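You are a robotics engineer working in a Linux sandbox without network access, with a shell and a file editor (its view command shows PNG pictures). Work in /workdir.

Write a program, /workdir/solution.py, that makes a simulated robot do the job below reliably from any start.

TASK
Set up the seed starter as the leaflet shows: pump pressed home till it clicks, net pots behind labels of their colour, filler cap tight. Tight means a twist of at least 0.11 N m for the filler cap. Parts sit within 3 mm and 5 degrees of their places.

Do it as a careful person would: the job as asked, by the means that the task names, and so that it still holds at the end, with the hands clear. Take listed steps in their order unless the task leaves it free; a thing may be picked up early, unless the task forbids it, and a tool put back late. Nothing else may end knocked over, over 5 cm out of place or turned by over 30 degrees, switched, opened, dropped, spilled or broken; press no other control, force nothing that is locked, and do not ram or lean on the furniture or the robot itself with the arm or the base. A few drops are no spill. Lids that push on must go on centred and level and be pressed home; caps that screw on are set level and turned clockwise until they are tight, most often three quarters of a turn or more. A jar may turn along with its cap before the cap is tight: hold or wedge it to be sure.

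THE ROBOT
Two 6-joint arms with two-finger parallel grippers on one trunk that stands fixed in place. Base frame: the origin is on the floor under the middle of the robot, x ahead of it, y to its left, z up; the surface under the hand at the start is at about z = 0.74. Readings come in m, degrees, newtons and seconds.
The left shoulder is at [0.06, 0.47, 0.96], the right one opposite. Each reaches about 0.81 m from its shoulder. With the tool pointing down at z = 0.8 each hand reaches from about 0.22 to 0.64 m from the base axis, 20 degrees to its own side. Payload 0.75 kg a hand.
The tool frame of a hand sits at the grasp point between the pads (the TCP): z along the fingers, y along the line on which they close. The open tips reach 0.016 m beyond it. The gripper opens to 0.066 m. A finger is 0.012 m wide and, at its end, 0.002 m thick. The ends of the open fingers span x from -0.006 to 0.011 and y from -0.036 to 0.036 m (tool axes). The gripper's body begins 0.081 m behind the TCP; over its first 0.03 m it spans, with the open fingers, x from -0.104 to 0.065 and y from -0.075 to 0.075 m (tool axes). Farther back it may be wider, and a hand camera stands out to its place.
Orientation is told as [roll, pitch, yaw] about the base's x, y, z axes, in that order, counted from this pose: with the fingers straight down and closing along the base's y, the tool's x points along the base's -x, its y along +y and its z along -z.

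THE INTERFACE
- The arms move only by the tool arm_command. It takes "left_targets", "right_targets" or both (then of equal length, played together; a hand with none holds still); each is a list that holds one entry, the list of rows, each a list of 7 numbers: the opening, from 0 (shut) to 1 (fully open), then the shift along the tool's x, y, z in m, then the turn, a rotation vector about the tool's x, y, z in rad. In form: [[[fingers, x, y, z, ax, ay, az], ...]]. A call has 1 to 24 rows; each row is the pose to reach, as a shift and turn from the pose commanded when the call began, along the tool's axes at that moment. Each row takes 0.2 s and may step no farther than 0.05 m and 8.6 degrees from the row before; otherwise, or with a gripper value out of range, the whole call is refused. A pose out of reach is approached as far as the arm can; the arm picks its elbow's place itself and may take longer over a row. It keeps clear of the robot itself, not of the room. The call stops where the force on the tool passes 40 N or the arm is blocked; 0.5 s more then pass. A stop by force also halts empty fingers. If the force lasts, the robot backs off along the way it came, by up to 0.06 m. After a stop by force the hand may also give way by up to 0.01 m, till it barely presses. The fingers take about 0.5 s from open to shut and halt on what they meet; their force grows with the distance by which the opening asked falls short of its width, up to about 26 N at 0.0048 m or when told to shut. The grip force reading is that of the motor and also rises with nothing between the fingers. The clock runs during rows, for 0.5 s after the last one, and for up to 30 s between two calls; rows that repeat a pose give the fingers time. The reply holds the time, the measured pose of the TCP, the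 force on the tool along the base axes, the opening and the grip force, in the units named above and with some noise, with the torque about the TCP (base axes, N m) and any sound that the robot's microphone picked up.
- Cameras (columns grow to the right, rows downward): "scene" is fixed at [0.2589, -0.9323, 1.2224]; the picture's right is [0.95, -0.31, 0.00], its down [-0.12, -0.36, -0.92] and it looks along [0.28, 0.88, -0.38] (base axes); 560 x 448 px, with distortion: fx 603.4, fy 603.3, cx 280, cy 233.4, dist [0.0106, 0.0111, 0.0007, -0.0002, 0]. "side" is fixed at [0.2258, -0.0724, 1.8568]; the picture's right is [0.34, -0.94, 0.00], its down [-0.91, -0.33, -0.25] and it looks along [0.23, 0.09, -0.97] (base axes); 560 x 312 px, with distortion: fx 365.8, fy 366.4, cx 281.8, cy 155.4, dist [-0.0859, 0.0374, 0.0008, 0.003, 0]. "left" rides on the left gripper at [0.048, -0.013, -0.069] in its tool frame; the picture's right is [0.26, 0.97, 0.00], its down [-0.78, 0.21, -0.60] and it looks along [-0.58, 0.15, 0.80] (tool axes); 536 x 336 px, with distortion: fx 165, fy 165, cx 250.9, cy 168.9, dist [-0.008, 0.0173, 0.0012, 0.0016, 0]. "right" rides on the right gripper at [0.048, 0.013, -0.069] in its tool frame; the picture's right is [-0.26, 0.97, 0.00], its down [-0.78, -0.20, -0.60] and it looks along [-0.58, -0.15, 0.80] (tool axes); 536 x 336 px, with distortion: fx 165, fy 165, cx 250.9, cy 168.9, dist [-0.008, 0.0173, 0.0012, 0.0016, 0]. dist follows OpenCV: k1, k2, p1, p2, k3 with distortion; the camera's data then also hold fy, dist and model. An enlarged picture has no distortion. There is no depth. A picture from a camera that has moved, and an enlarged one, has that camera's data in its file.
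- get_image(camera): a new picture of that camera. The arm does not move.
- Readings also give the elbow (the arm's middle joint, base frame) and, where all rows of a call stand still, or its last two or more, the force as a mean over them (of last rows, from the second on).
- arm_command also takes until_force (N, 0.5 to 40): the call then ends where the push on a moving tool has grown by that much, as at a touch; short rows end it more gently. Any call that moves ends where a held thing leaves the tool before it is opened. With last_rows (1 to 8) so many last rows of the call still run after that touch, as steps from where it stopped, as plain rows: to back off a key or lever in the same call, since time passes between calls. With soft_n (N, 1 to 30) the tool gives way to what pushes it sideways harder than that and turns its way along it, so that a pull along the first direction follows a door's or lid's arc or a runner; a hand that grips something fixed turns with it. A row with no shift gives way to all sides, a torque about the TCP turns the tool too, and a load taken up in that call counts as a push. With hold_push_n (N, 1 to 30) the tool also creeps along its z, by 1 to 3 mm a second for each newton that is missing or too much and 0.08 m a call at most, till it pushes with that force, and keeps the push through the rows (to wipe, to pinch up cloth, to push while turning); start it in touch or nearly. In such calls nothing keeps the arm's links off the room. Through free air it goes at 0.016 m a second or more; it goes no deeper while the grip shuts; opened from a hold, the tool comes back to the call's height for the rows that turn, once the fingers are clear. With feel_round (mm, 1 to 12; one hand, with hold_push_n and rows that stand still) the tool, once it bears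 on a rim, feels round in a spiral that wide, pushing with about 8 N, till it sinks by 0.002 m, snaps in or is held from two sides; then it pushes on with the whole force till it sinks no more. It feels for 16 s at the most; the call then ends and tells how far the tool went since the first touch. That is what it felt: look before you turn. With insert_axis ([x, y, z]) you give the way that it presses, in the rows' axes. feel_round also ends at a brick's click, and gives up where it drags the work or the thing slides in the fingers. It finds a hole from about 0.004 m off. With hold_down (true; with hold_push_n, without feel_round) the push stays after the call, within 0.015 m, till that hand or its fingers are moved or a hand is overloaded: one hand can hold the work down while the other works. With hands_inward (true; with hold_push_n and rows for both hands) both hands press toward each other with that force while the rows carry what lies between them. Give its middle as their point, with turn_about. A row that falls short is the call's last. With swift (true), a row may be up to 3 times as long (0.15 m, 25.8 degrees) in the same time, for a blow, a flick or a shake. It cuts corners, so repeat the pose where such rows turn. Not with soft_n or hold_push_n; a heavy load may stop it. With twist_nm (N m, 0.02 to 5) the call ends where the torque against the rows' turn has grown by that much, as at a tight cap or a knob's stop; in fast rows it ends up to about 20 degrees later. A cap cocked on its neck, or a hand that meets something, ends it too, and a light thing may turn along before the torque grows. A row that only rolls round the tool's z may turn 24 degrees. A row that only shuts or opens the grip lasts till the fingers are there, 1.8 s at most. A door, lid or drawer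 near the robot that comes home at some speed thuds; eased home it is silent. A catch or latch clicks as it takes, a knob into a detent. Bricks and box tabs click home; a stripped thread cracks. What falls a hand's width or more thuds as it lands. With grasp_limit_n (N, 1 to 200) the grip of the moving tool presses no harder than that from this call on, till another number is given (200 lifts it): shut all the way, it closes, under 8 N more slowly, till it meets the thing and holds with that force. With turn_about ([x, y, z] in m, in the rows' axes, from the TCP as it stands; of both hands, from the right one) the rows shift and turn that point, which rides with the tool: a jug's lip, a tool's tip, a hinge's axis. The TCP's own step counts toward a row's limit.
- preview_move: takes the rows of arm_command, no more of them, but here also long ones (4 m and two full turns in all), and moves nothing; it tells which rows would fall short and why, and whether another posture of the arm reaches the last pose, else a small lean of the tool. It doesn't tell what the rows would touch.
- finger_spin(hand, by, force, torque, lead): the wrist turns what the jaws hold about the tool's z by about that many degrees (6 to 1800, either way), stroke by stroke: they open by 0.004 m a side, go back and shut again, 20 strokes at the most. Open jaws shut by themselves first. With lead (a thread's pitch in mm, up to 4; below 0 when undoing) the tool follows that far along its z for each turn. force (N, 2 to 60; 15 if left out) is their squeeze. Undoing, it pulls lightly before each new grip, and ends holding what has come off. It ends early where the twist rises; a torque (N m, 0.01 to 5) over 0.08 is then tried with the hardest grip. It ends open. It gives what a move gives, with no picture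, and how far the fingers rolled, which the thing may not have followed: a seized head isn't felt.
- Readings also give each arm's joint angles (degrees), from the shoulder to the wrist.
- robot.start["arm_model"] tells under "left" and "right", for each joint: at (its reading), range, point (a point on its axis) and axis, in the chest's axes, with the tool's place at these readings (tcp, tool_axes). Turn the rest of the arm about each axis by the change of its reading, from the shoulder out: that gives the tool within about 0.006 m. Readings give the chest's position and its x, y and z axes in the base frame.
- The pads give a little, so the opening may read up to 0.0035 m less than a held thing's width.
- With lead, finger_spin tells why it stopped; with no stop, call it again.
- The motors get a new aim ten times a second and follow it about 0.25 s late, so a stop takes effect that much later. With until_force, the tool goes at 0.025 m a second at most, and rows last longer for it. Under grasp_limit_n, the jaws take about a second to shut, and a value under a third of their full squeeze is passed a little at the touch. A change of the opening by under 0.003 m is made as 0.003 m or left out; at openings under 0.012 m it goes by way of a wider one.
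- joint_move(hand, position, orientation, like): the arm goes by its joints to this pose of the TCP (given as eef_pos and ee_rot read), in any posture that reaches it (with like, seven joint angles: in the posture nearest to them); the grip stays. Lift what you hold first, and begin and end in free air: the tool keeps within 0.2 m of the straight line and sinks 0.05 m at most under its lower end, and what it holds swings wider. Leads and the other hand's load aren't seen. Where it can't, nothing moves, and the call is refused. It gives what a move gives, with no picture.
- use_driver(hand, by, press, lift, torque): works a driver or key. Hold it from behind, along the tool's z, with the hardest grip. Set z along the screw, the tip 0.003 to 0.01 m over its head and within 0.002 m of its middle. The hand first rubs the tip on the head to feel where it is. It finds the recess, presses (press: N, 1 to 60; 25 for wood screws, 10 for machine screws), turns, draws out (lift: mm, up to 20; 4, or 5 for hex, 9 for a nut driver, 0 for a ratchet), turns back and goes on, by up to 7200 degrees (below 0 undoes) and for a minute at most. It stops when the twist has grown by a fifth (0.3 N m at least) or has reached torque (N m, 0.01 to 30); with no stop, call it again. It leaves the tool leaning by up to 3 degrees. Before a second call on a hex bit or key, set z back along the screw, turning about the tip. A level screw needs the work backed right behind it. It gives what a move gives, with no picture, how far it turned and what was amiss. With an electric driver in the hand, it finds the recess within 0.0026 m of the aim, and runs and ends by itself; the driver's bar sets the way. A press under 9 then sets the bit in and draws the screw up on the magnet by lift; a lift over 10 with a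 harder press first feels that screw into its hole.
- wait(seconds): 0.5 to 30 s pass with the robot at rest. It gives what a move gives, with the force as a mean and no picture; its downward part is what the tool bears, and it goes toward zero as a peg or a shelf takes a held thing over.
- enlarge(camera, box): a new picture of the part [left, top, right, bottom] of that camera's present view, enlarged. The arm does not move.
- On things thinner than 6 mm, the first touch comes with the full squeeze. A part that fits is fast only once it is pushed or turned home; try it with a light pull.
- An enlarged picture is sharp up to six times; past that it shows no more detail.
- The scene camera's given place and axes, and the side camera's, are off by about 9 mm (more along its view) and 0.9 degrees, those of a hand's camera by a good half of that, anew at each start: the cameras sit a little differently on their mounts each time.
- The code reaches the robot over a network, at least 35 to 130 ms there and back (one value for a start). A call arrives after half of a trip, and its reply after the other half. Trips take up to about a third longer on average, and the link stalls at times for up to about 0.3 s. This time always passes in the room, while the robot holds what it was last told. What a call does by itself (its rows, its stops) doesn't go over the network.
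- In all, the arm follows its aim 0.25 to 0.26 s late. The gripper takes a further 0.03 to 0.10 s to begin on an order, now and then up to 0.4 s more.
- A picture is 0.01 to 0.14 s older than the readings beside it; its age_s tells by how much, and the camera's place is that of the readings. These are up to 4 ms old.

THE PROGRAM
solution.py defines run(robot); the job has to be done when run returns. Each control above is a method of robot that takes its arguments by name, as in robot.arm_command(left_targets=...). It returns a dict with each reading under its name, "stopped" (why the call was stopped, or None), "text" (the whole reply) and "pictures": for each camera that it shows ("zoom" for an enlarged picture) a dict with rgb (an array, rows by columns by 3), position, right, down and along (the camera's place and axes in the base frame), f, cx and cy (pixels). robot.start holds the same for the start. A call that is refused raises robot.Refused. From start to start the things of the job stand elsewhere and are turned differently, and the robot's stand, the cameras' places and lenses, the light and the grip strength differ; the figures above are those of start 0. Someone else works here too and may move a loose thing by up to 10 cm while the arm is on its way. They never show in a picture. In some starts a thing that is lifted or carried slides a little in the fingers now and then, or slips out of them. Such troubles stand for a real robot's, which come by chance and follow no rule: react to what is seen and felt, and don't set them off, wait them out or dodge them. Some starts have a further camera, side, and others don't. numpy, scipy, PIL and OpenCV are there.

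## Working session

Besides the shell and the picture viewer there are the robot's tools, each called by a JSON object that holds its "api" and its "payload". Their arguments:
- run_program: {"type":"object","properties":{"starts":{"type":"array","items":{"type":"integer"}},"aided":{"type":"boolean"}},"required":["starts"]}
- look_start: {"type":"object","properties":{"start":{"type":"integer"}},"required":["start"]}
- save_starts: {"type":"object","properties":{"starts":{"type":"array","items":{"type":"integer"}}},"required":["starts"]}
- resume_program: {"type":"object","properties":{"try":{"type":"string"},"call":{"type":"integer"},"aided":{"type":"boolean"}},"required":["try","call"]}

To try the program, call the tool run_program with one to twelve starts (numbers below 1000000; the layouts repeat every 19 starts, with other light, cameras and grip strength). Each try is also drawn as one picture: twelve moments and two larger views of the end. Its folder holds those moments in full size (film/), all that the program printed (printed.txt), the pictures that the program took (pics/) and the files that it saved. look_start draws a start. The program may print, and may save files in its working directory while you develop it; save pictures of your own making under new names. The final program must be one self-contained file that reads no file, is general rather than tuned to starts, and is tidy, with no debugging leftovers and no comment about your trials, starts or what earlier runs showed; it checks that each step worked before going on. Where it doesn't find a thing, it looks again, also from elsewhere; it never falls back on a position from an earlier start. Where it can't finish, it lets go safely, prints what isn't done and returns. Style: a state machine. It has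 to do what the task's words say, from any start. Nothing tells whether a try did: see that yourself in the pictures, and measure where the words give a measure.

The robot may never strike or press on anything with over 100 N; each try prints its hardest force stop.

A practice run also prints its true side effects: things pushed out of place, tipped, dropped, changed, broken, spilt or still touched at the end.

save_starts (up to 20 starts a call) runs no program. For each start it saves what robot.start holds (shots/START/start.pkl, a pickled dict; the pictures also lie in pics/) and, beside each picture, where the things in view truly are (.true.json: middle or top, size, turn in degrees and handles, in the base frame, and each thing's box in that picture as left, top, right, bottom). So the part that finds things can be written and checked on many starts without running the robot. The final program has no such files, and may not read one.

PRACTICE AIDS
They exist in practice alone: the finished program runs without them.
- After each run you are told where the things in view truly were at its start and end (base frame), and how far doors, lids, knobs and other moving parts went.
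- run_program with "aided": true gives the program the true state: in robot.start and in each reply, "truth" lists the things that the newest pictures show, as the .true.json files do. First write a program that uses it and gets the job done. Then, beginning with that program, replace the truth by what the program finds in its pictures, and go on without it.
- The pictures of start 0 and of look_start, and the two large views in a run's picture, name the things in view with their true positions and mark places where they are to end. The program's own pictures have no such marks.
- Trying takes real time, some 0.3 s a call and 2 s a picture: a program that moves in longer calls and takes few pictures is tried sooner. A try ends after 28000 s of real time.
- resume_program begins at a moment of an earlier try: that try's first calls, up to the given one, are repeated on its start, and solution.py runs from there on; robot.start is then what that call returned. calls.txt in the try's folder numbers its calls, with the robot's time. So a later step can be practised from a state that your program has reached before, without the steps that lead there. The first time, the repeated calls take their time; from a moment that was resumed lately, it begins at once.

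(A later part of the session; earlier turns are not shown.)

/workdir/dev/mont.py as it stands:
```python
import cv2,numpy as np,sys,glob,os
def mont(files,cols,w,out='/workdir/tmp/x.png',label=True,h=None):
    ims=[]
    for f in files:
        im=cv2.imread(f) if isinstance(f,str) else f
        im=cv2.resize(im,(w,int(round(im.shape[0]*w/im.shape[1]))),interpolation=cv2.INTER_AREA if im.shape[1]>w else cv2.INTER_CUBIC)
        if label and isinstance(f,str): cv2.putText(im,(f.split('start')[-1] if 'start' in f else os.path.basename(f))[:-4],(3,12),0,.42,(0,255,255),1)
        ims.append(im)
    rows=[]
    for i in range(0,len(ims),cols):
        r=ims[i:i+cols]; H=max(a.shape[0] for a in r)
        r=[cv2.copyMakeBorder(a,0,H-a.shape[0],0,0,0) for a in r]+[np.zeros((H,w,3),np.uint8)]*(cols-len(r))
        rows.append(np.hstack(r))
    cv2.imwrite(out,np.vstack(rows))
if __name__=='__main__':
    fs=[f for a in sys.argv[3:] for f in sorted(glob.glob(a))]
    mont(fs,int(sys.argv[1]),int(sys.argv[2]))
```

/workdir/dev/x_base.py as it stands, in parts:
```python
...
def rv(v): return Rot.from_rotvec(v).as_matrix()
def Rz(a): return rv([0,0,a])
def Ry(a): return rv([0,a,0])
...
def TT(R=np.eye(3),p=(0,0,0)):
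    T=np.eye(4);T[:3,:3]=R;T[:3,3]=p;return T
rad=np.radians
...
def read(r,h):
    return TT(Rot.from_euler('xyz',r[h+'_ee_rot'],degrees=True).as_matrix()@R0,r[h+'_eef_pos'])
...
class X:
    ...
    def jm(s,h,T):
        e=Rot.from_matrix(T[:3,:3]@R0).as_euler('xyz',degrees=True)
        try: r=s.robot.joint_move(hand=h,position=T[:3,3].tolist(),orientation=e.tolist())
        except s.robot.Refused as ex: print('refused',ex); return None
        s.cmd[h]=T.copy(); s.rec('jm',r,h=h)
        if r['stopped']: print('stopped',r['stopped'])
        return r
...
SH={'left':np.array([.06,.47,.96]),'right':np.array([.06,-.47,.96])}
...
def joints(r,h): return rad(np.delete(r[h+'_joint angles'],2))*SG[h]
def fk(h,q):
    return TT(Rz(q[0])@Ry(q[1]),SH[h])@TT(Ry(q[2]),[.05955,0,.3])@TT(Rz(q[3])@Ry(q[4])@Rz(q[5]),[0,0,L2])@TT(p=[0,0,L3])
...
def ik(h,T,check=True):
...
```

{"api": "run_program", "payload": {"starts": [1,7,16], "aided": true}}

```text
start 1: the program ran to its end; ended at 151 s after 212 calls; force stops 0; side effects: none; picture: runs/006_start1/film.png
truly, at the start (base frame, m): seed starter tank middle [0.576, 0.053, 0.791], turned -90.0 degrees; grow deck middle [0.439, 0.054, 0.756], turned -90.0 degrees; green net pot middle [0.522, 0.302, 0.77], turned -153.0 degrees; peat cone middle [0.561, 0.248, 0.772], turned -89.0 degrees; sprouting dome middle [0.257, 0.025, 0.759], turned -117.0 degrees; purple net pot middle [0.51, 0.384, 0.77], turned -90.0 degrees; peat cone middle [0.635, 0.326, 0.772], turned -122.0 degrees; sprouting dome middle [0.469, -0.139, 0.767], turned -63.0 degrees; orange net pot middle [0.509, 0.234, 0.77], turned -90.0 degrees; peat cone middle [0.668, 0.406, 0.772], turned -166.0 degrees; sprouting dome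 middle [0.447, -0.242, 0.767], turned -171.0 degrees; lamp post middle [0.523, -0.126, 0.819], turned -90.0 degrees; lamp hood middle [0.577, -0.321, 0.759], turned -85.0 degrees; water pump middle [0.434, 0.229, 0.771], turned -90.0 degrees; filler cap middle [0.435, 0.319, 0.756], turned -90.0 degrees; green potting mat middle [0.544, 0.053, 0.751], turned -90.0 degrees
truly, at the end (base frame, m): seed starter tank middle [0.576, 0.053, 0.791], turned -90.0 degrees; grow deck middle [0.439, 0.054, 0.756], turned -90.0 degrees; green net pot middle [0.522, 0.302, 0.77], turned -153.0 degrees; peat cone middle [0.561, 0.248, 0.772], turned -89.0 degrees; sprouting dome middle [0.257, 0.025, 0.759], turned -117.0 degrees; purple net pot middle [0.51, 0.384, 0.77], turned -90.0 degrees; peat cone middle [0.635, 0.326, 0.772], turned -122.0 degrees; sprouting dome middle [0.469, -0.139, 0.767], turned -63.0 degrees; orange net pot middle [0.509, 0.234, 0.77], turned -90.0 degrees; peat cone middle [0.668, 0.406, 0.772], turned -166.0 degrees; sprouting dome middle [0.447, -0.242, 0.767], turned -171.0 degrees; lamp post middle [0.523, -0.126, 0.819], turned -90.0 degrees; lamp hood middle [0.577, -0.321, 0.759], turned -85.0 degrees; water pump middle [0.434, 0.229, 0.771], turned -90.0 degrees; filler cap middle [0.435, 0.319, 0.756], turned -90.0 degrees

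start 7: the program ran to its end; ended at 158 s after 212 calls; force stops 0; side effects: none; picture: runs/006_start7/film.png
truly, at the start (base frame, m): seed starter tank middle [0.579, -0.013, 0.791], turned 174.0 degrees; grow deck middle [0.346, -0.041, 0.753], turned -52.0 degrees; green net pot middle [0.51, 0.215, 0.77], turned -90.0 degrees; peat cone middle [0.673, -0.157, 0.772], turned 52.0 degrees; sprouting dome middle [0.304, -0.194, 0.759], turned 62.0 degrees; purple net pot middle [0.51, 0.29, 0.77], turned -90.0 degrees; peat cone middle [0.624, 0.196, 0.772], turned 156.0 degrees; sprouting dome middle [0.303, -0.291, 0.759], turned -36.0 degrees; orange net pot middle [0.506, 0.152, 0.77], turned -60.0 degrees; peat cone middle [0.607, 0.381, 0.752], turned -5.0 degrees; sprouting dome middle [0.302, -0.398, 0.759], turned -4.0 degrees; lamp post middle [0.525, -0.22, 0.819], turned -90.0 degrees; lamp hood middle [0.617, -0.398, 0.759], turned -59.0 degrees; water pump middle [0.435, 0.135, 0.771], turned -90.0 degrees; filler cap middle [0.435, 0.225, 0.756], turned -90.0 degrees; green potting mat middle [0.545, -0.04, 0.751], turned -90.0 degrees
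truly, at the end (base frame, m): seed starter tank middle [0.579, -0.013, 0.791], turned 174.0 degrees; grow deck middle [0.346, -0.041, 0.753], turned -52.0 degrees; green net pot middle [0.51, 0.215, 0.77], turned -90.0 degrees; peat cone middle [0.673, -0.157, 0.772], turned 52.0 degrees; sprouting dome middle [0.304, -0.194, 0.759], turned 62.0 degrees; purple net pot middle [0.51, 0.29, 0.77], turned -90.0 degrees; peat cone middle [0.624, 0.196, 0.772], turned 156.0 degrees; sprouting dome middle [0.303, -0.291, 0.759], turned -36.0 degrees; orange net pot middle [0.506, 0.152, 0.77], turned -60.0 degrees; peat cone middle [0.607, 0.381, 0.752], turned -5.0 degrees; sprouting dome middle [0.302, -0.398, 0.759], turned -4.0 degrees; lamp post middle [0.525, -0.22, 0.819], turned -90.0 degrees; lamp hood middle [0.617, -0.398, 0.759], turned -59.0 degrees; water pump middle [0.435, 0.135, 0.771], turned -90.0 degrees; filler cap middle [0.435, 0.225, 0.756], turned -90.0 degrees

start 16: the program ran to its end; ended at 160 s after 212 calls; force stops 0; side effects: none; picture: runs/006_start16/film.png
truly, at the start (base frame, m): seed starter tank middle [0.602, 0.067, 0.791], turned 85.0 degrees; grow deck middle [0.394, 0.036, 0.756], turned 7.0 degrees; green net pot middle [0.51, 0.315, 0.77], turned -90.0 degrees; peat cone middle [0.672, 0.271, 0.772], turned -152.0 degrees; sprouting dome middle [0.461, -0.095, 0.767], turned 73.0 degrees; purple net pot middle [0.51, 0.39, 0.77], turned -90.0 degrees; peat cone middle [0.57, 0.49, 0.752], turned 11.0 degrees; sprouting dome middle [0.376, -0.269, 0.763], turned -128.0 degrees; orange net pot middle [0.51, 0.24, 0.77], turned -90.0 degrees; peat cone middle [0.451, 0.464, 0.764], turned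 -43.0 degrees; sprouting dome middle [0.301, -0.074, 0.759], turned 18.0 degrees; lamp post middle [0.525, -0.12, 0.819], turned -90.0 degrees; lamp hood middle [0.647, -0.302, 0.759], turned 144.0 degrees; water pump middle [0.435, 0.235, 0.771], turned -90.0 degrees; filler cap middle [0.435, 0.325, 0.756], turned -90.0 degrees; green potting mat middle [0.545, 0.06, 0.751], turned -90.0 degrees
truly, at the end (base frame, m): seed starter tank middle [0.602, 0.067, 0.791], turned 85.0 degrees; grow deck middle [0.394, 0.036, 0.756], turned 7.0 degrees; green net pot middle [0.51, 0.315, 0.77], turned -90.0 degrees; peat cone middle [0.672, 0.271, 0.772], turned -152.0 degrees; sprouting dome middle [0.461, -0.095, 0.767], turned 73.0 degrees; purple net pot middle [0.51, 0.39, 0.77], turned -90.0 degrees; peat cone middle [0.57, 0.49, 0.752], turned 11.0 degrees; sprouting dome middle [0.376, -0.269, 0.763], turned -128.0 degrees; orange net pot middle [0.51, 0.24, 0.77], turned -90.0 degrees; peat cone middle [0.451, 0.464, 0.764], turned -43.0 degrees; sprouting dome middle [0.301, -0.074, 0.759], turned 18.0 degrees; lamp post middle [0.525, -0.12, 0.819], turned -90.0 degrees; lamp hood middle [0.647, -0.302, 0.759], turned 144.0 degrees; water pump middle [0.435, 0.235, 0.771], turned -90.0 degrees; filler cap middle [0.435, 0.325, 0.756], turned -90.0 degrees
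```

```bash
cd /workdir; ls -d runs/*; python3 dev/mont.py 4 420 'runs/006_start1/left_0[0-7]z.png' 'runs/006_start16/right_1[0-7]z.png'
```

```text
runs/002_start1
runs/003_start1
runs/005_start1
runs/005_start10
runs/005_start17
runs/005_start9
runs/006_start1
runs/006_start16
runs/006_start7
```

View /workdir/tmp/x.png

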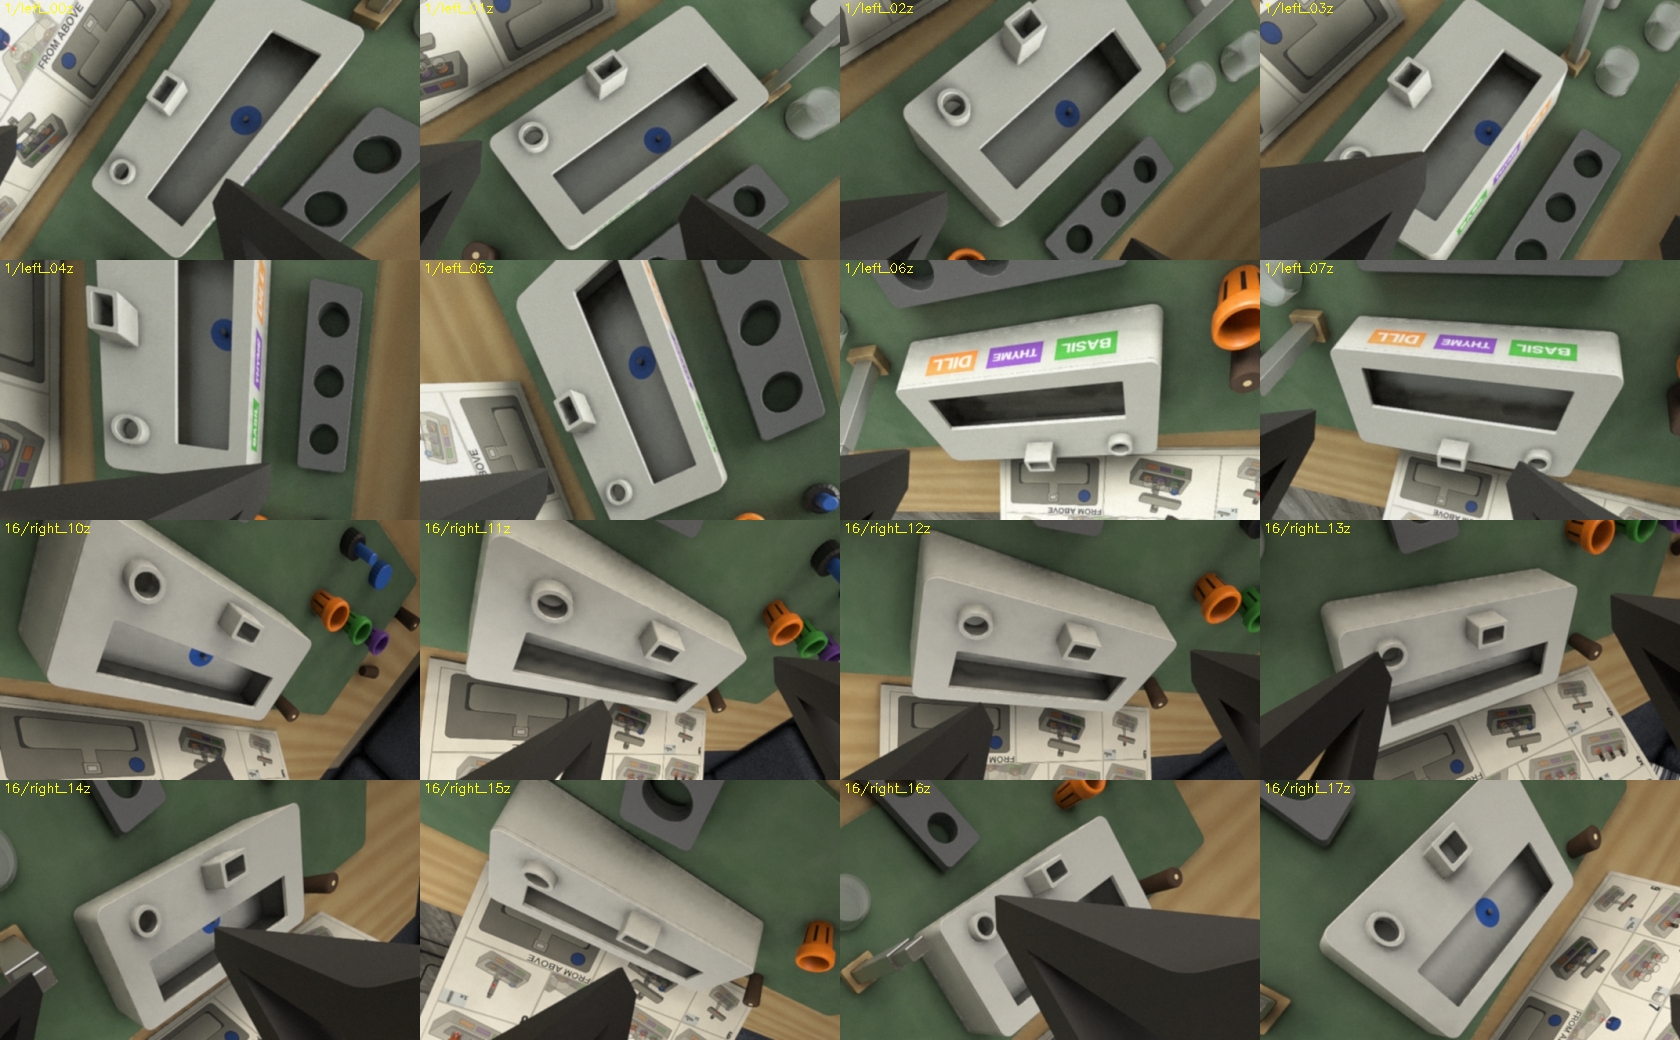

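```bash
cd /workdir; cat > dev/fitlib.py <<'E'
import cv2, numpy as np, pickle, sys
from x_base import *
from scipy.optimize import least_squares
inv=np.linalg.inv
def ap(T,P): return P@T[:3,:3].T+T[:3,3]
def ex(v): return TT(rv(v[3:]),v[:3])
K=8
def ring(hx,hy,r,z,cx=0,cy=0):
    a=(np.arange(4*K)+.5)*np.pi/2/K; c,s=np.cos(a),np.sin(a)
    rr=r if r>=max(hx,hy) else r/np.cos(np.pi/4/K)
    return np.c_[cx+np.sign(c)*(hx-r)+rr*c,cy+np.sign(s)*(hy-r)+rr*s,np.full(4*K,z)]/1000
def circ(r,z,cx=0,cy=0): return ring(r,r,r,z,cx,cy)
class Mesh:
    def __init__(s,lofts):
        # loft: (rings, marked ring indices)
        V=[];F=[];E=[];N=4*K;j=np.arange(N);j1=(j+1)%N;nv=nf=0;L=[]
        for li,(rings,marks) in enumerate(lofts):
            n=len(rings);V+=rings
            for i in range(n-1):
                a=nv+i*N;f=nf+i*N
                F.append(np.c_[a+j,a+j1,a+N+j1,a+N+j]); L+= [li]*N
                E.append(np.c_[a+j1,a+N+j1,f+j,f+j1,0*j])
                if i: E.append(np.c_[a+j,a+j1,f-N+j,f+j,0*j+(i in marks)])
            nv+=n*N;nf+=(n-1)*N
        s.V=np.vstack(V);s.F=np.vstack(F);s.E=np.vstack(E);s.L=np.array(L)
        Q=s.V[s.F];s.C=Q.mean(1);s.N=np.cross(Q[:,2]-Q[:,0],Q[:,3]-Q[:,1]); s.N/=np.linalg.norm(s.N,axis=1)[:,None]+1e-15
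    def hidden(s,eye,P,eps=.0007):
        front=((eye-s.C)*s.N).sum(1)>0
        Q=s.V[s.F[front]]-eye;N=s.N[front];D=P-eye;d=np.linalg.norm(D,axis=1);D=D/d[:,None]
        W=np.cross(Q,np.roll(Q,-1,1))
        ins=np.ones((len(P),len(Q)),bool)
        for k in range(4): ins&=D@W[:,k].T<=1e-12
        t=((s.C[front]-eye)*N).sum(1)/np.minimum(D@N.T,-1e-9)
        return (ins&(t<d[:,None]-eps)).any(1)
    def outline(s,eye,step):
        front=((eye-s.C)*s.N).sum(1)>0
        fa,fb=front[s.E[:,2]],front[s.E[:,3]]
        m=(fa!=fb)|(fa&fb&(s.E[:,4]>0));E=s.E[m];face=np.where(fb[m],E[:,3],E[:,2])
        A,B=s.V[E[:,0]],s.V[E[:,1]];M=(A+B)/2-eye
        ln=np.linalg.norm(np.cross(B-A,M),axis=1)/(M*M).sum(1)/step
        c=np.r_[0,np.cumsum(ln)];u=np.arange(.5,c[-1]);i=np.searchsorted(c,u)-1;t=(u-c[i])/ln[i]
        P=A[i]+(B-A)[i]*t[:,None]
        n=np.cross((B-A)[i],P-eye);n/=np.linalg.norm(n,axis=1)[:,None]
        n*=np.sign(((P-s.C[face[i]])*n).sum(1))[:,None]
        ok=~s.hidden(eye,P+n*.0001)
        return dict(P=P[ok],n=n[ok],ia=E[i,0][ok],ib=E[i,1][ok],t=t[ok],face=face[i][ok])
class View:
    def __init__(s,p,rgb):
        s.p=p;s.rgb=rgb;s.f=p['f'];s.c=np.array([p['cx'],p['cy']])-.5
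        s.T=TT(np.c_[p['right'],p['down'],p['along']],p['position'])
        u,_,v=np.linalg.svd(s.T[:3,:3]);s.T[:3,:3]=u@v
        if 'dist' in p:
            Km=np.array([[s.f,0,s.c[0]],[0,p['fy'],s.c[1]],[0,0,1]]);K2=Km.copy();K2[1,1]=s.f
            s.rgb=cv2.undistort(rgb,Km,np.array(p['dist']),None,K2)
        s.im=cv2.GaussianBlur(s.rgb.astype(np.float32),(0,0),.8)
    def px(s,Pc): return Pc[...,:2]/Pc[...,2:]*s.f+s.c
def samp(im,uv):
    uv=uv.astype(np.float32);return cv2.remap(im,uv[...,0],uv[...,1],cv2.INTER_LINEAR,borderMode=cv2.BORDER_REPLICATE)
def proj(v,T,o):
    Pc=ap(T,o['P']);uv=v.px(Pc);n=(o['n']@T[:3,:3].T)[:,:2];return uv,n/np.linalg.norm(n,axis=1)[:,None]
def sub(o,m): return {k:a[m] for k,a in o.items()}
def match(v,mesh,T,rng,cmap=None,step=4):
    o=mesh.outline(inv(T)[:3,3],step/v.f);uv,n=proj(v,T,o);H,W=v.im.shape[:2]
    m=(uv>3).all(1)&(uv<[W-4,H-4]).all(1)&(ap(T,o['P'])[:,2]>.02);o=sub(o,m);uv=uv[m];n=n[m]
    if len(uv)<10: return None
    t=np.arange(-rng-1.5,rng+1.6,.5);G=uv[:,None]+n[:,None]*t[None,:,None]
    pr=samp(v.im if cmap is None else cmap,G)
    g=pr[:,:-2]-pr[:,2:];g=np.linalg.norm(g,axis=2) if cmap is None else g;t=t[1:-1]
    pk=(g[:,1:-1]>=g[:,:-2])&(g[:,1:-1]>g[:,2:]);sc=np.where(pk,np.maximum(g[:,1:-1],0)**.7*np.exp(-.7*(t[1:-1]/rng)**2),0)
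    k=sc.argmax(1)+1;i=np.arange(len(k));a,b,c=g[i,k-1],g[i,k],g[i,k+1]
    d=t[k]+.25*(a-c)/np.minimum(a-2*b+c,-1e-6);w=np.clip((b-2)/8,0,1)*(sc.max(1)>0)
    d=np.where(w>0,d,0)
    o.update(uv=uv+n*d[:,None],nn=n,w=w,d=d);return o
def resid(v,T,o,P=None): return ((v.px(ap(T,o['P'] if P is None else P))-o['uv'])*o['nn']).sum(1)
def gn(v,T,o,sig,B=np.eye(6),it=4):
    for _ in range(it):
        r=resid(v,T,o);J=np.array([(resid(v,T@ex(b*1e-5),o)-r)/1e-5 for b in B]).T
        w=o['w']/(1+(r/sig)**2)**2;H=J.T@(J*w[:,None])
        T=T@ex(-np.linalg.solve(H+np.eye(len(B))*1e1,J.T@(w*r))@B)
    return T,H
def refine(v,mesh,T,cmap=None,rngs=(16,10,6,4,3,2),B=np.eye(6)):
    for g in rngs:
        o=match(v,mesh,T,g,cmap if g>2.5 else None)
        if o is None: return None,None,0
        T,H=gn(v,T,o,max(g/2.5,.7),B)
    r=resid(v,T,o);o['H']=H
    return T,o,float((o['w']*(abs(r)<1)).mean())
def coarse(v,mesh,T,cmap,R=60,st=3):
    o=mesh.outline(inv(T)[:3,3],8/v.f);uv,n=proj(v,T,o);b=cv2.GaussianBlur(cmap,(0,0),st*1.2)
    g=np.dstack([cv2.Sobel(b,5,1,0),cv2.Sobel(b,5,0,1)])/8;g/=np.linalg.norm(g,axis=2)[...,None]+2
    a=np.arange(-R,R+1,st);S=np.array(np.meshgrid(a,a)).reshape(2,-1).T;c=uv.mean(0);best=(-9,)
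    Pm=ap(T,o['P']).mean(0)
    for ang in rad(np.array([-5,-2.5,0,2.5,5])):
      for sc in(.94,1,1.06):
        u2=(uv-c)@Rz(ang)[:2,:2].T*sc+c
        s=-(samp(g,u2[None]+S[:,None])*n).sum(2).mean(1);k=s.argmax()
        if s[k]>best[0]: best=(s[k],u2+S[k])
    _,rvec,tv=cv2.solvePnP(o['P'],best[1],np.array([[v.f,0,v.c[0]],[0,v.f,v.c[1]],[0,0,1]]),None,Rot.from_matrix(T[:3,:3]).as_rotvec().reshape(3,1).copy(),T[:3,3].reshape(3,1).copy(),True)
    return TT(rv(rvec.ravel()),tv.ravel())
def draw(v,mesh,T,s=2,im=None,col=(0,0,255)):
    if im is None: im=cv2.resize(v.rgb[:,:,::-1],None,fx=s,fy=s,interpolation=cv2.INTER_CUBIC)
    o=mesh.outline(inv(T)[:3,3],3/v.f)
    for u in (proj(v,T,o)[0]+.5)*s-.5:
        if abs(u).max()<5000: cv2.circle(im,tuple(int(round(a*16)) for a in u),10,col,-1,cv2.LINE_AA,4)
    return im
def load(run):
    L=pickle.load(open(f'/workdir/runs/{run}/log.pkl','rb'));out={}
    for e in L:
        if e['kind']=='pic':
            v=View(e['p'],cv2.imread(f"/workdir/runs/{run}/{e['name']}.png")[:,:,::-1].copy());v.e=e;out[e['name']]=v
    return out,L
E
cat > dev/tankm.py <<'E'
from fitlib import *
TP=dict(hx=125,hy=64,r=12,h=62,ch=1,ox=94.5,oy=23.5,ocy=-22,lip=4,sx=15.7,sy=11.7,scy=44,sh=86,six=11.7,siy=7.7,nx=-88,ny=38,nr=13,nh=73,nri=8,dx=31,dy=-22,dr=16,dz=4,cb=1)
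def tank(p):
    g=type('o',(),p)
    body=[ring(0,0,0,0),ring(g.hx-g.cb,g.hy-g.cb,g.r-g.cb,0),ring(g.hx,g.hy,g.r,g.cb),ring(g.hx,g.hy,g.r,g.h-g.ch),ring(g.hx-g.ch,g.hy-g.ch,g.r-g.ch,g.h),
      ring(g.ox,g.oy,.3,g.h,0,g.ocy),ring(g.ox,g.oy,.3,g.h-g.lip,0,g.ocy),ring(120,59,5,g.h-g.lip),ring(120,59,5,3),ring(0,0,0,3)]
    sock=[ring(g.sx,g.sy,1,g.h,0,g.scy),ring(g.sx,g.sy,1,g.sh,0,g.scy),ring(g.six,g.siy,.3,g.sh,0,g.scy),ring(g.six,g.siy,.3,g.h,0,g.scy),ring(0,0,0,g.h,0,g.scy)]
    neck=[circ(g.nr,g.h,g.nx,g.ny),circ(g.nr,g.nh,g.nx,g.ny),circ(g.nri,g.nh,g.nx,g.ny),circ(g.nri,g.h,g.nx,g.ny),circ(0,g.h,g.nx,g.ny)]
    disc=[circ(g.dr+.5,g.dz-.01,g.dx,g.dy),circ(g.dr,g.dz,g.dx,g.dy),circ(0,g.dz,g.dx,g.dy)]
    return Mesh([(body,()),(sock,()),(neck,()),(disc,(1,))])
def pose_of(t,h=None): return TT(Rz(rad(t['yaw'])),[t['centre'][0],t['centre'][1],t['foot_top_z'][0]])
E
cat > dev/t1.py <<'E'
from tankm import *
from mont import mont
M=tank(TP);res={};ims=[]
for run in('006_start1','006_start7','006_start16'):
    V,L=load(run)
    for n,v in V.items():
        if n[-1]!='z': continue
        W=pose_of([t for t in L[0]['r']['truth'] if 'tank' in t['name']][0]) if L[0]['r'].get('truth') else None
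        W=pose_of([t for e in L if e['kind']=='pic' for t in e['truth'] if 'tank' in t['name']][0])
        cm=v.im.min(2); T=coarse(v,M,inv(v.T)@W,cm); T,o,s=refine(v,M,T,cm)
        D=inv(v.T)@W@inv(T)
        res[run,n]=(T,s,W)
        if len(ims)<6: ims.append(draw(v,M,T))
    print(run,np.round([r[1] for k,r in res.items() if k[0]==run],2))
pickle.dump(res,open('/workdir/tmp/t1.pkl','wb'))
mont(ims[:4],2,900)
E
cd dev; time python3 t1.py
```

```text
006_start1 [0.86 0.85 0.82 0.74 0.64 0.86 0.88 0.82 0.84 0.72 0.81 0.74 0.79 0.78
 0.77 0.75 0.58 0.84 0.82 0.79 0.86 0.83 0.72 0.56 0.77 0.6  0.81 0.74
 0.93 0.74 0.89 0.81 0.87 0.76 0.75 0.85 0.81 0.78 0.59 0.84 0.88 0.74
 0.81 0.77 0.6  0.75 0.74 0.93 0.75 0.7  0.74 0.89]
006_start7 [0.7  0.77 0.83 0.72 0.69 0.67 0.62 0.81 0.56 0.61 0.39 0.59 0.74 0.66
 0.72 0.75 0.62 0.72 0.69 0.52 0.77 0.54 0.65 0.82 0.72 0.79 0.76 0.86
 0.62 0.89 0.83 0.82 0.82 0.5  0.67 0.84 0.77 0.8  0.83 0.87 0.59 0.87
 0.83 0.85 0.71 0.78 0.64 0.48 0.79 0.72 0.88 0.78]
006_start16 [0.74 0.91 0.63 0.81 0.82 0.8  0.87 0.82 0.85 0.74 0.79 0.72 0.69 0.8
 0.84 0.86 0.85 0.68 0.82 0.62 0.76 0.59 0.72 0.88 0.85 0.93 0.87 0.68
 0.68 0.78 0.67 0.79 0.73 0.71 0.83 0.85 0.78 0.82 0.82 0.79 0.7  0.71
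 0.56 0.75 0.72 0.77 0.7  0.68 0.86 0.68 0.88 0.73]
real	0m25.510s
user	0m43.380s
sys	0m1.052s
```

View /workdir/tmp/x.png

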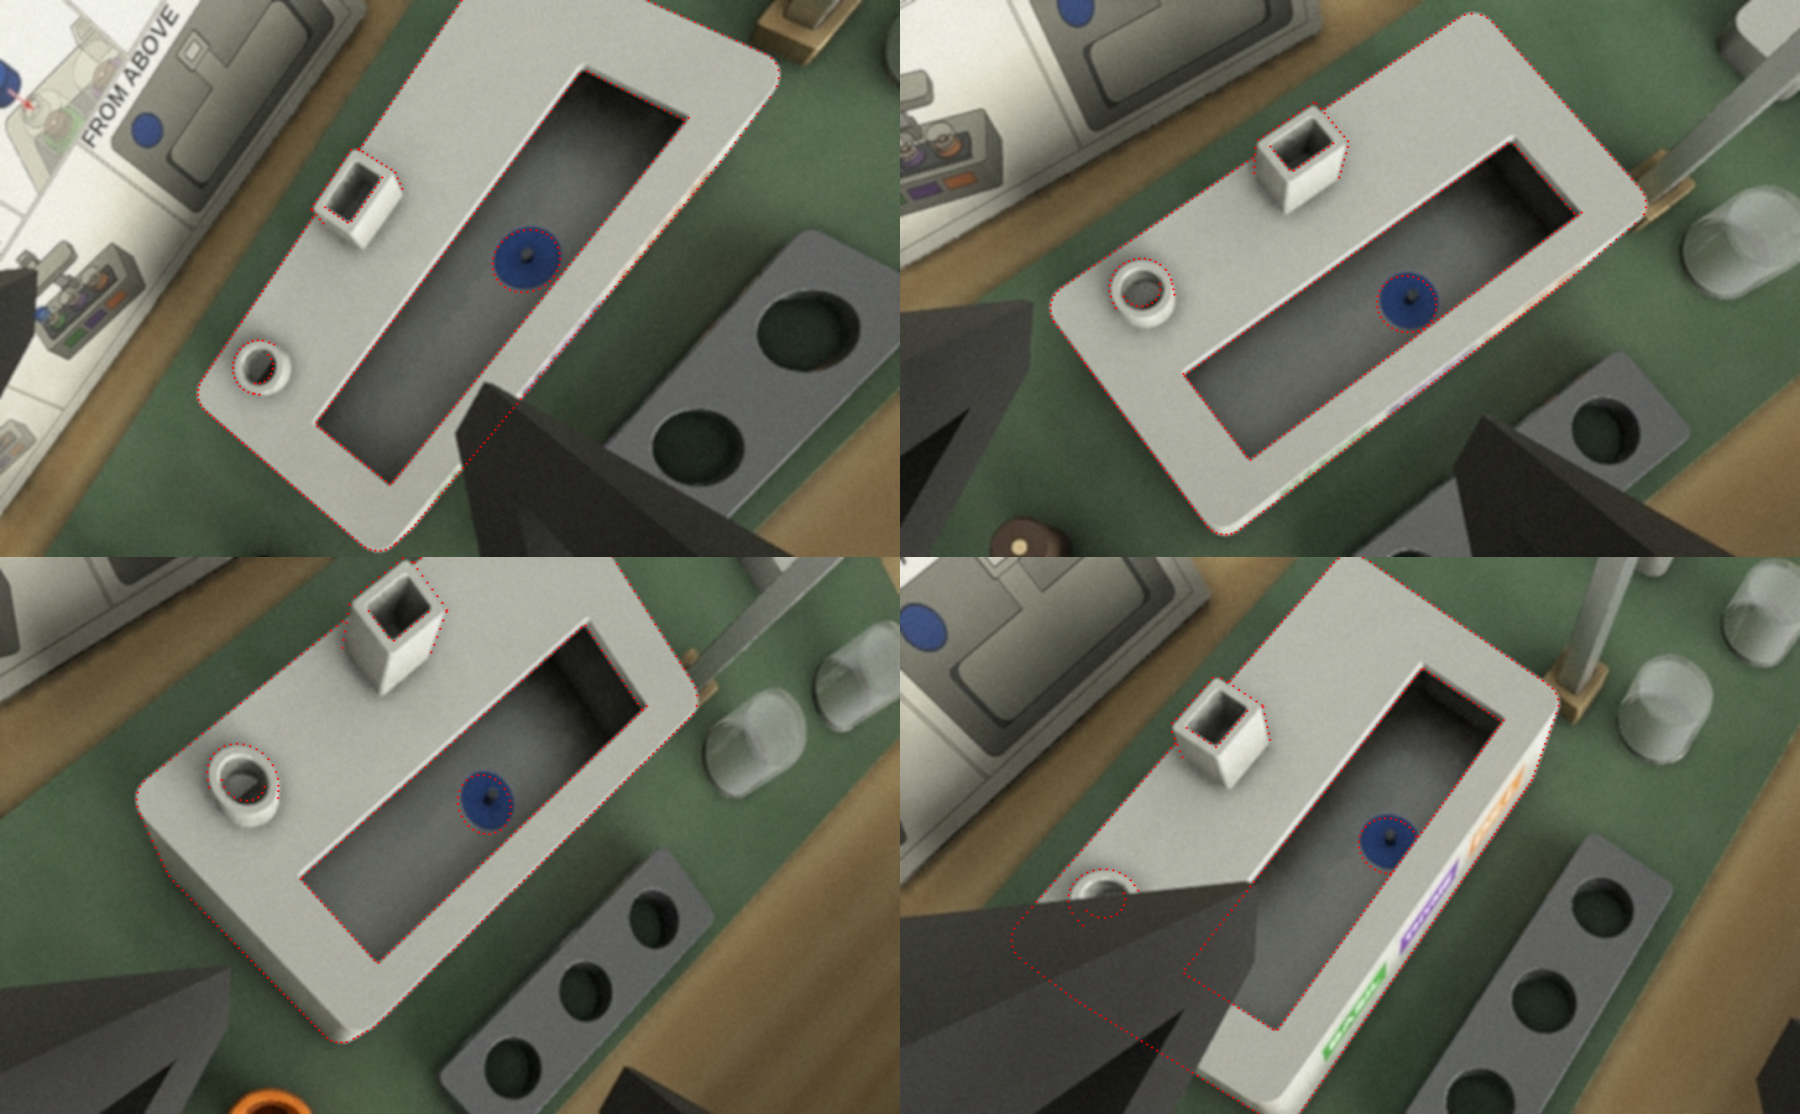

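```bash
cd /workdir/dev; cat >> fitlib.py <<'E'
def bundle(build,P,free,obs,rounds=3,rng=(4,2,2),Bs=None,verbose=True):
    """obs: list of [view,T]; refines shape parameters and poses together"""
    for it in range(rounds):
        M=build(P);dV=[(build({**P,k:P[k]+.05}).V-M.V)/.05 for k in free];A=np.eye(len(free))*1.;b=np.zeros(len(free));sc=[];st=[]
        for ob in obs:
            v,T=ob[:2];B=np.eye(6) if Bs is None else Bs
            o=match(v,M,T,rng[min(it,len(rng)-1)]*max(1,v.f/1500))
            if o is None: continue
            sig=max(1,v.f/1500)*(1.5 if it==0 else .7)
            T,_=gn(v,T,o,sig,B);ob[1]=T;r=resid(v,T,o);w=o['w']/(1+(r/sig)**2)**2
            J=np.array([(resid(v,T@ex(e*1e-5),o)-r)/1e-5 for e in B]).T
            S=np.array([(resid(v,T,o,o['P']+.01*(d[o['ia']]*(1-o['t'][:,None])+d[o['ib']]*o['t'][:,None]))-r)/.01 for d in dV]).T
            X=np.linalg.solve(J.T@(J*w[:,None])+np.eye(len(B))*10,J.T@(S*w[:,None]));S2=S-J@X
            A+=S2.T@(S2*w[:,None]);b+=S2.T@(w*r);sc.append((o['w']*(abs(r)<sig*1.4)).mean());st.append((ob,X))
        d=-np.linalg.solve(A,b)
        for ob,X in st: ob[1]=ob[1]@ex(-(X@d)@(np.eye(6) if Bs is None else Bs))
        P={**P,**{k:P[k]+e for k,e in zip(free,d)}}
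    if verbose: print(round(np.mean(sc),3),' '.join(f'{k}={P[k]:.2f}({e:.2f})' for k,e in zip(free,np.sqrt(np.diag(inv(A))))))
    return P
E
cat > t2.py <<'E'
from tankm import *
res=pickle.load(open('/workdir/tmp/t1.pkl','rb'));obs=[]
for run in('006_start1','006_start7','006_start16'):
    V,L=load(run)
    obs+=[[V[n],r[0],(run,n)] for (ru,n),r in res.items() if ru==run and r[1]>.55]
P=dict(TP)
for i in range(2): P=bundle(tank,P,[k for k in TP if k!='hx'],obs,3)
pickle.dump((P,{o[2]:o[1] for o in obs}),open('/workdir/tmp/t2.pkl','wb'))
E
export OMP_NUM_THREADS=1 OPENBLAS_NUM_THREADS=1; time python3 t2.py
```

```text
0.886 hy=64.04(0.01) r=10.35(0.07) h=61.60(0.36) ch=0.26(0.05) ox=95.09(0.03) oy=24.10(0.02) ocy=-22.07(0.02) lip=3.80(0.05) sx=15.08(0.03) sy=11.23(0.03) scy=43.97(0.03) sh=85.57(0.36) six=11.33(0.05) siy=7.30(0.04) nx=-87.97(0.04) ny=37.94(0.03) nr=12.78(0.03) nh=71.48(0.36) nri=8.99(0.04) dx=31.92(0.04) dy=-21.98(0.04) dr=15.86(0.03) dz=6.83(0.37) cb=2.31(0.37)
0.889 hy=64.04(0.01) r=10.33(0.07) h=61.45(0.36) ch=0.25(0.05) ox=95.10(0.03) oy=24.12(0.02) ocy=-22.07(0.02) lip=3.81(0.05) sx=15.03(0.03) sy=11.19(0.03) scy=43.96(0.03) sh=85.46(0.36) six=11.36(0.05) siy=7.31(0.04) nx=-87.97(0.03) ny=37.92(0.03) nr=12.81(0.03) nh=71.18(0.36) nri=8.99(0.04) dx=31.94(0.04) dy=-21.96(0.04) dr=15.86(0.03) dz=6.71(0.37) cb=2.17(0.37)
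real	0m5.892s
user	0m5.651s
sys	0m0.429s
```

```bash
cd /workdir/dev; cat > t3.py <<'E'
from tankm import *
np.set_printoptions(precision=2,suppress=True,linewidth=170)
P=dict(TP);P.update(r=10.3,h=62,ch=.25,ox=95.1,oy=24.1,lip=3.8,sx=15.05,sy=11.2,six=11.35,siy=7.3,nr=12.8,nh=71.8,nri=9,dx=32,dr=15.9,dz=7.2,cb=2.7)
M=tank(P);_,Ts=pickle.load(open('/workdir/tmp/t2.pkl','rb'));D=[]
def lg(T): return np.r_[T[:3,3],Rot.from_matrix(T[:3,:3]).as_rotvec()]
for run in('006_start1','006_start7','006_start16'):
    V,L=load(run);W=pose_of([t for e in L if e['kind']=='pic' for t in e['truth'] if 'tank' in t['name']][0])
    for h in('left','right'):
        mo=[];dq=[];dp=[]
        for n,v in V.items():
            if n.startswith(h) and (run,n) in Ts:
                T,o,s=refine(v,M,Ts[run,n],None,(2,2));r=v.e['r']
                mo.append(lg(inv(read(r,h))@v.T));dp.append(lg(inv(fk(h,joints(r,h)))@read(r,h)))
                i=L.index(v.e) if 0 else [k for k,e in enumerate(L) if e is v.e][0]
                cmd=L[i-2]['cmd'][h];prev=[e for e in L[:i-3] if e['kind']=='wait'][-1:] 
                D.append(dict(run=run,h=h,n=n,T=T,H=o['H'],cam=v.T,q=joints(r,h),W=W,cmd=cmd,qprev=joints(prev[0]['r'],h) if prev else None,tcp=read(r,h)))
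        print(run,h,np.mean(mo,0)*1000,np.std(mo,0)*1000,'\n   fk',np.mean(dp,0)*1000,np.std(dp,0)*1000)
pickle.dump(D,open('/workdir/tmp/t3.pkl','wb'))
E
export OMP_NUM_THREADS=1 OPENBLAS_NUM_THREADS=1; time python3 t3.py
```

```text
006_start1 left [  47.38  -12.57  -69.31 -544.08 -418.47 1262.9 ] [1.07 0.98 0.34 1.41 1.15 0.64] 
   fk [-0.09 -0.02  0.12 -0.09 -0.78 -0.93] [0.27 0.26 0.28 0.87 0.99 1.  ]
006_start1 right [  48.05   12.52  -69.27 -448.69 -582.1  1757.13] [0.48 0.61 0.22 0.9  0.66 0.51] 
   fk [-0.1   0.01  0.07  0.04 -0.89  1.09] [0.31 0.3  0.29 0.82 0.76 0.84]
006_start7 left [  47.73  -12.46  -69.95 -543.6  -418.58 1264.22] [0.6  0.76 0.27 1.01 1.2  0.62] 
   fk [-0.02  0.08  0.03 -0.1  -0.74 -0.65] [0.29 0.26 0.33 0.74 0.86 0.99]
006_start7 right [  47.69   12.6   -68.97 -448.19 -582.56 1758.62] [0.39 0.36 0.19 1.1  1.23 0.69] 
   fk [-0.03 -0.   -0.02 -0.1  -0.55  1.09] [0.22 0.28 0.3  0.92 0.8  0.96]
006_start16 left [  47.99  -12.57  -69.73 -544.05 -418.1  1263.77] [0.93 0.87 0.28 1.55 1.65 0.73] 
   fk [-0.04  0.02  0.07 -0.04 -0.68 -0.88] [0.28 0.31 0.29 0.87 0.89 0.8 ]
006_start16 right [  47.76   12.49  -69.18 -448.75 -582.3  1757.69] [0.49 0.41 0.27 1.42 1.16 0.7 ] 
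   fk [-0.05 -0.08  0.03  0.09 -0.8   1.14] [0.31 0.31 0.24 1.03 0.77 0.83]
real	0m3.084s
user	0m2.882s
sys	0m0.398s
```

```bash
cd /workdir/dev; cat > t4.py <<'E'
from tankm import *
np.set_printoptions(precision=2,suppress=True,linewidth=170)
D=pickle.load(open('/workdir/tmp/t3.pkl','rb'))
def lg(T): return np.r_[T[:3,3],Rot.from_matrix(T[:3,:3]).as_rotvec()]
def frames(h,q):
    A=TT(Rz(q[0]),SH[h]);B=A@TT(Ry(q[1]));C=B@TT(Ry(q[2]),[.05955,0,.3]);Dd=C@TT(Rz(q[3]),[0,0,L2]);E=Dd@TT(Ry(q[4]));F=E@TT(Rz(q[5]))
    return A,B,C,Dd,E,F
def grav(h,q):
    A,B,C,Dd,E,F=frames(h,q)
    ms=[(1,.8,ap(B,np.array([.02,0,.2]))),(2,.75,ap(C,np.array([0,0,.17]))),(4,.15,ap(E,np.array([0,0,.04]))),(5,.65,ap(F,np.array([-.005,0,.1])))]
    t=np.zeros(6)
    for j,(Fr,a) in enumerate(zip((A,B,C,Dd,E,F),(2,1,1,2,1,2))):
        for k,m,p in ms:
            if k>=j: t[j]+=np.cross(p-Fr[:3,3],[0,0,-9.81*m])@Fr[:3,a]
    return t
if __name__=='__main__':
  for run in('006_start1','006_start7','006_start16'):
    for h in('left','right'):
        d=[e for e in D if e['run']==run and e['h']==h]
        A=np.vstack([np.c_[e['tcp'][:3,:3],np.eye(3)] for e in d]);b=np.concatenate([e['cam'][:3,3]-e['tcp'][:3,3] for e in d])
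        x=np.linalg.lstsq(A,b)[0];print(run,h,x*1000,np.std(b-A@x)*1000)
        Mn=TT(Rot.concatenate([Rot.from_matrix((inv(e['tcp'])@e['cam'])[:3,:3]) for e in d]).mean().as_matrix(),x[:3])
        for e in d:
            e['qq']=ik(h,e['tcp'],False);e['g']=grav(h,e['qq']);e['dq']=np.sign(e['qq']-e['qprev']) if e['qprev'] is not None else np.zeros(6)
            e['L']=np.linalg.cholesky(e['H']).T
        def model(x,e,use):
            q=e['qq']+x[:6]
            if 's' in use: q=q+x[15:21]*e['g']
            if 'b' in use: q=q+x[21:27]*np.tanh(e['g']/.05)
            if 'd' in use: q=q+x[27:33]*e['dq']
            if 'e' in use: q=q+x[33:39]*np.sin(e['qq'])+x[39:45]*np.cos(e['qq'])
            return inv(fk(h,q)@Mn@ex(x[6:12]))@e['W']@ex(np.r_[x[12:14],0,0,0,x[14]])
        sp=np.r_[[.05]*6,[.005]*3,[.01]*3,.0005,.0005,.005,[.01]*6,[.02]*6,[.01]*6,[.02]*12]
        for use in('','s','sb','sd','se','sbde'):
            f=lambda x:np.concatenate([lg(inv(e['T'])@model(x,e,use))/np.r_[[.0005]*3,[.003]*3] for e in d]+[x/sp])
            x=least_squares(f,np.zeros(45),loss='soft_l1').x;r=f(x)[:6*len(d)].reshape(-1,6)*np.r_[[.5]*3,[.172]*3]
            print('  ',use.ljust(4),np.median(abs(r),0)*1.48,end=' ')
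            if use in('s','sbde'): print('off',np.degrees(x[:6]),'cam',x[6:9]*1000,np.degrees(x[9:12]),'sag',np.degrees(x[15:21]),end='')
            if use=='sbde': print('\n      b',np.degrees(x[21:27]),'d',np.degrees(x[27:33]),'e',np.degrees(x[33:45]),end='')
            print()
E
export OMP_NUM_THREADS=1 OPENBLAS_NUM_THREADS=1; time python3 t4.py
```

```text
006_start1 left [ 47.78 -12.63 -69.44   1.26  -0.72   0.48] 0.14974857992601812
        [0.36 0.61 0.47 0.16 0.25 0.05] 
   s    [0.51 0.65 0.44 0.14 0.21 0.06] off [ 0.96  0.17  0.6  -2.35  2.14 -3.67] cam [ 0.18 -2.42  5.03] [ 0.02 -0.12 -0.22] sag [-0.   -0.01 -0.3   0.07  0.14  0.08]
   sb   [0.41 0.6  0.47 0.17 0.23 0.07] 
   sd   [0.43 0.48 0.35 0.15 0.2  0.05] 
   se   [0.58 0.35 0.37 0.17 0.15 0.07] 
   sbde [0.41 0.4  0.34 0.17 0.19 0.04] off [ 1.17  0.48  0.52 -1.72  1.94 -3.68] cam [ 0.13 -1.8   4.03] [ 0.03 -0.12 -0.21] sag [-0.    0.01 -0.44  0.2   0.16  0.  ]
      b [ 0.    0.08  0.08 -0.   -0.14  0.28] d [ 0.01  0.01  0.03 -0.03  0.01 -0.04] e [-0.11 -0.32  0.31  0.35  0.2  -0.06 -0.29 -0.12  0.04 -0.67  0.09 -0.  ]
006_start1 right [ 47.75  12.6  -69.39  -0.59  -0.39  -0.44] 0.15163213216947494
        [0.31 0.35 0.41 0.14 0.13 0.08] 
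   s    [0.35 0.3  0.46 0.09 0.16 0.09] off [-0.6  -0.15 -0.35  3.01 -2.5  -1.31] cam [ 0.94 -3.91 -7.5 ] [0.29 0.13 0.02] sag [ 0.    0.01  0.05  0.25 -0.17 -0.01]
   sb   [0.35 0.27 0.46 0.09 0.15 0.1 ] 
   sd   [0.31 0.33 0.31 0.07 0.15 0.08] 
   se   [0.17 0.26 0.49 0.06 0.18 0.08] 
   sbde [0.2  0.26 0.37 0.07 0.16 0.08] off [-0.89 -0.52 -0.13  3.06 -2.25 -1.39] cam [ 0.88 -4.95 -6.02] [0.27 0.13 0.02] sag [ 0.   -0.03  0.26  0.37 -0.22  0.  ]
      b [ 0.   -0.08 -0.02 -0.08 -0.06  0.16] d [-0.01  0.01  0.02 -0.02  0.03  0.04] e [ 0.43  0.06 -0.33 -0.18 -0.35 -0.06 -0.04  0.06  0.26 -0.01  0.06 -0.06]
006_start7 left [ 47.75 -12.68 -69.39   0.06   1.09   0.35] 0.13159220145394795
        [0.23 0.3  0.51 0.09 0.07 0.07] 
   s    [0.27 0.25 0.32 0.15 0.06 0.06] off [ 0.92 -0.67  0.82 -2.79 -2.07  2.77] cam [ 2.46  2.7  -6.96] [0.2 0.3 0.3] sag [-0.    0.03 -0.07  0.01 -0.02  0.08]
   sb   [0.24 0.23 0.3  0.15 0.06 0.04] 
   sd   [0.25 0.14 0.34 0.14 0.08 0.05] 
   se   [0.2  0.21 0.22 0.2  0.07 0.07] 
   sbde [0.26 0.16 0.23 0.19 0.07 0.09] off [ 0.63 -1.12  1.19 -2.74 -1.67  2.75] cam [ 2.35  1.87 -5.61] [0.23 0.31 0.31] sag [ 0.    0.05 -0.08 -0.13 -0.22  0.  ]
      b [ 0.   -0.17  0.18  0.04  0.    0.05] d [ 0.01 -0.04 -0.06  0.01  0.01  0.03] e [ 0.03 -0.08 -0.03 -0.14 -0.46  0.06  0.3  -0.    0.15 -0.04  0.08 -0.01]
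006_start7 right [ 47.75  12.68 -69.49   0.46  -0.31  -0.47] 0.14294762630433955
        [0.25 0.44 0.43 0.11 0.16 0.06] 
   s    [0.37 0.44 0.25 0.11 0.16 0.03] off [-0.47 -0.04  0.05  1.32 -0.76  0.75] cam [ 1.84  3.78 16.01] [-0.48  0.14  0.12] sag [-0.    0.01  0.07 -0.3  -0.5   0.05]
   sb   [0.39 0.33 0.24 0.1  0.17 0.03] 
   sd   [0.27 0.36 0.29 0.11 0.14 0.03] 
   se   [0.3  0.35 0.24 0.1  0.14 0.04] 
   sbde [0.24 0.37 0.23 0.1  0.12 0.04] off [-0.65  0.19 -0.02  1.3  -0.33  0.75] cam [ 1.85  3.84 15.98] [-0.48  0.16  0.13] sag [-0.    0.    0.08  0.04 -0.51  0.  ]
      b [-0.    0.03 -0.    0.02 -0.02  0.1 ] d [ 0.    0.02  0.01 -0.01  0.03 -0.  ] e [ 0.13 -0.21  0.06  0.28 -0.49 -0.03  0.15 -0.13  0.18  0.   -0.04 -0.03]
006_start16 left [ 47.86 -12.66 -69.47   0.59   1.11   0.34] 0.15537723360832648
        [0.35 0.41 0.37 0.21 0.18 0.06] 
   s    [0.32 0.48 0.32 0.24 0.16 0.07] off [-0.89 -0.14  0.47  1.92 -2.6  -0.99] cam [-3.43 -7.02 -2.04] [-0.35  0.48  0.3 ] sag [-0.    0.04 -0.1  -0.02 -0.07 -0.01]
   sb   [0.34 0.49 0.33 0.24 0.16 0.07] 
   sd   [0.27 0.35 0.37 0.22 0.15 0.08] 
   se   [0.26 0.38 0.37 0.22 0.16 0.07] 
   sbde [0.27 0.38 0.3  0.2  0.15 0.07] off [-0.98  0.48 -0.02  2.01 -2.41 -1.09] cam [-3.44 -6.7  -2.54] [-0.35  0.48  0.3 ] sag [-0.   -0.01  0.05  0.02 -0.34 -0.  ]
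      b [ 0.    0.08 -0.   -0.   -0.03 -0.09] d [-0.02 -0.01 -0.01 -0.03 -0.01  0.13] e [-0.1   0.13 -0.17  0.11 -0.18  0.01  0.09 -0.29 -0.1  -0.11 -0.01  0.01]
006_start16 right [ 47.74  12.64 -69.39   0.34  -0.48  -0.37] 0.15493976498611126
        [0.29 0.19 0.27 0.08 0.04 0.06] 
   s    [0.29 0.18 0.24 0.08 0.04 0.05] off [-0.52 -0.   -0.33  1.35  0.51 -1.62] cam [-1.66  0.51 -1.06] [ 0.15  0.06 -0.01] sag [-0.    0.    0.06 -0.04 -0.11  0.05]
   sb   [0.3  0.12 0.25 0.08 0.03 0.06] 
   sd   [0.32 0.2  0.2  0.08 0.03 0.05] 
   se   [0.29 0.22 0.25 0.11 0.03 0.06] 
   sbde [0.31 0.18 0.27 0.1  0.03 0.05] off [-0.63 -0.1  -0.18  1.35  0.43 -1.64] cam [-1.66  0.57 -1.14] [ 0.15  0.06 -0.  ] sag [ 0.    0.05  0.    0.08 -0.06  0.  ]
      b [ 0.   -0.02 -0.03 -0.   -0.03  0.05] d [ 0.01  0.01  0.01  0.01 -0.01  0.02] e [ 0.04 -0.35  0.04  0.06  0.08 -0.01  0.12 -0.05  0.04 -0.    0.02  0.03]
real	1m29.783s
user	1m29.659s
sys	0m0.040s
```

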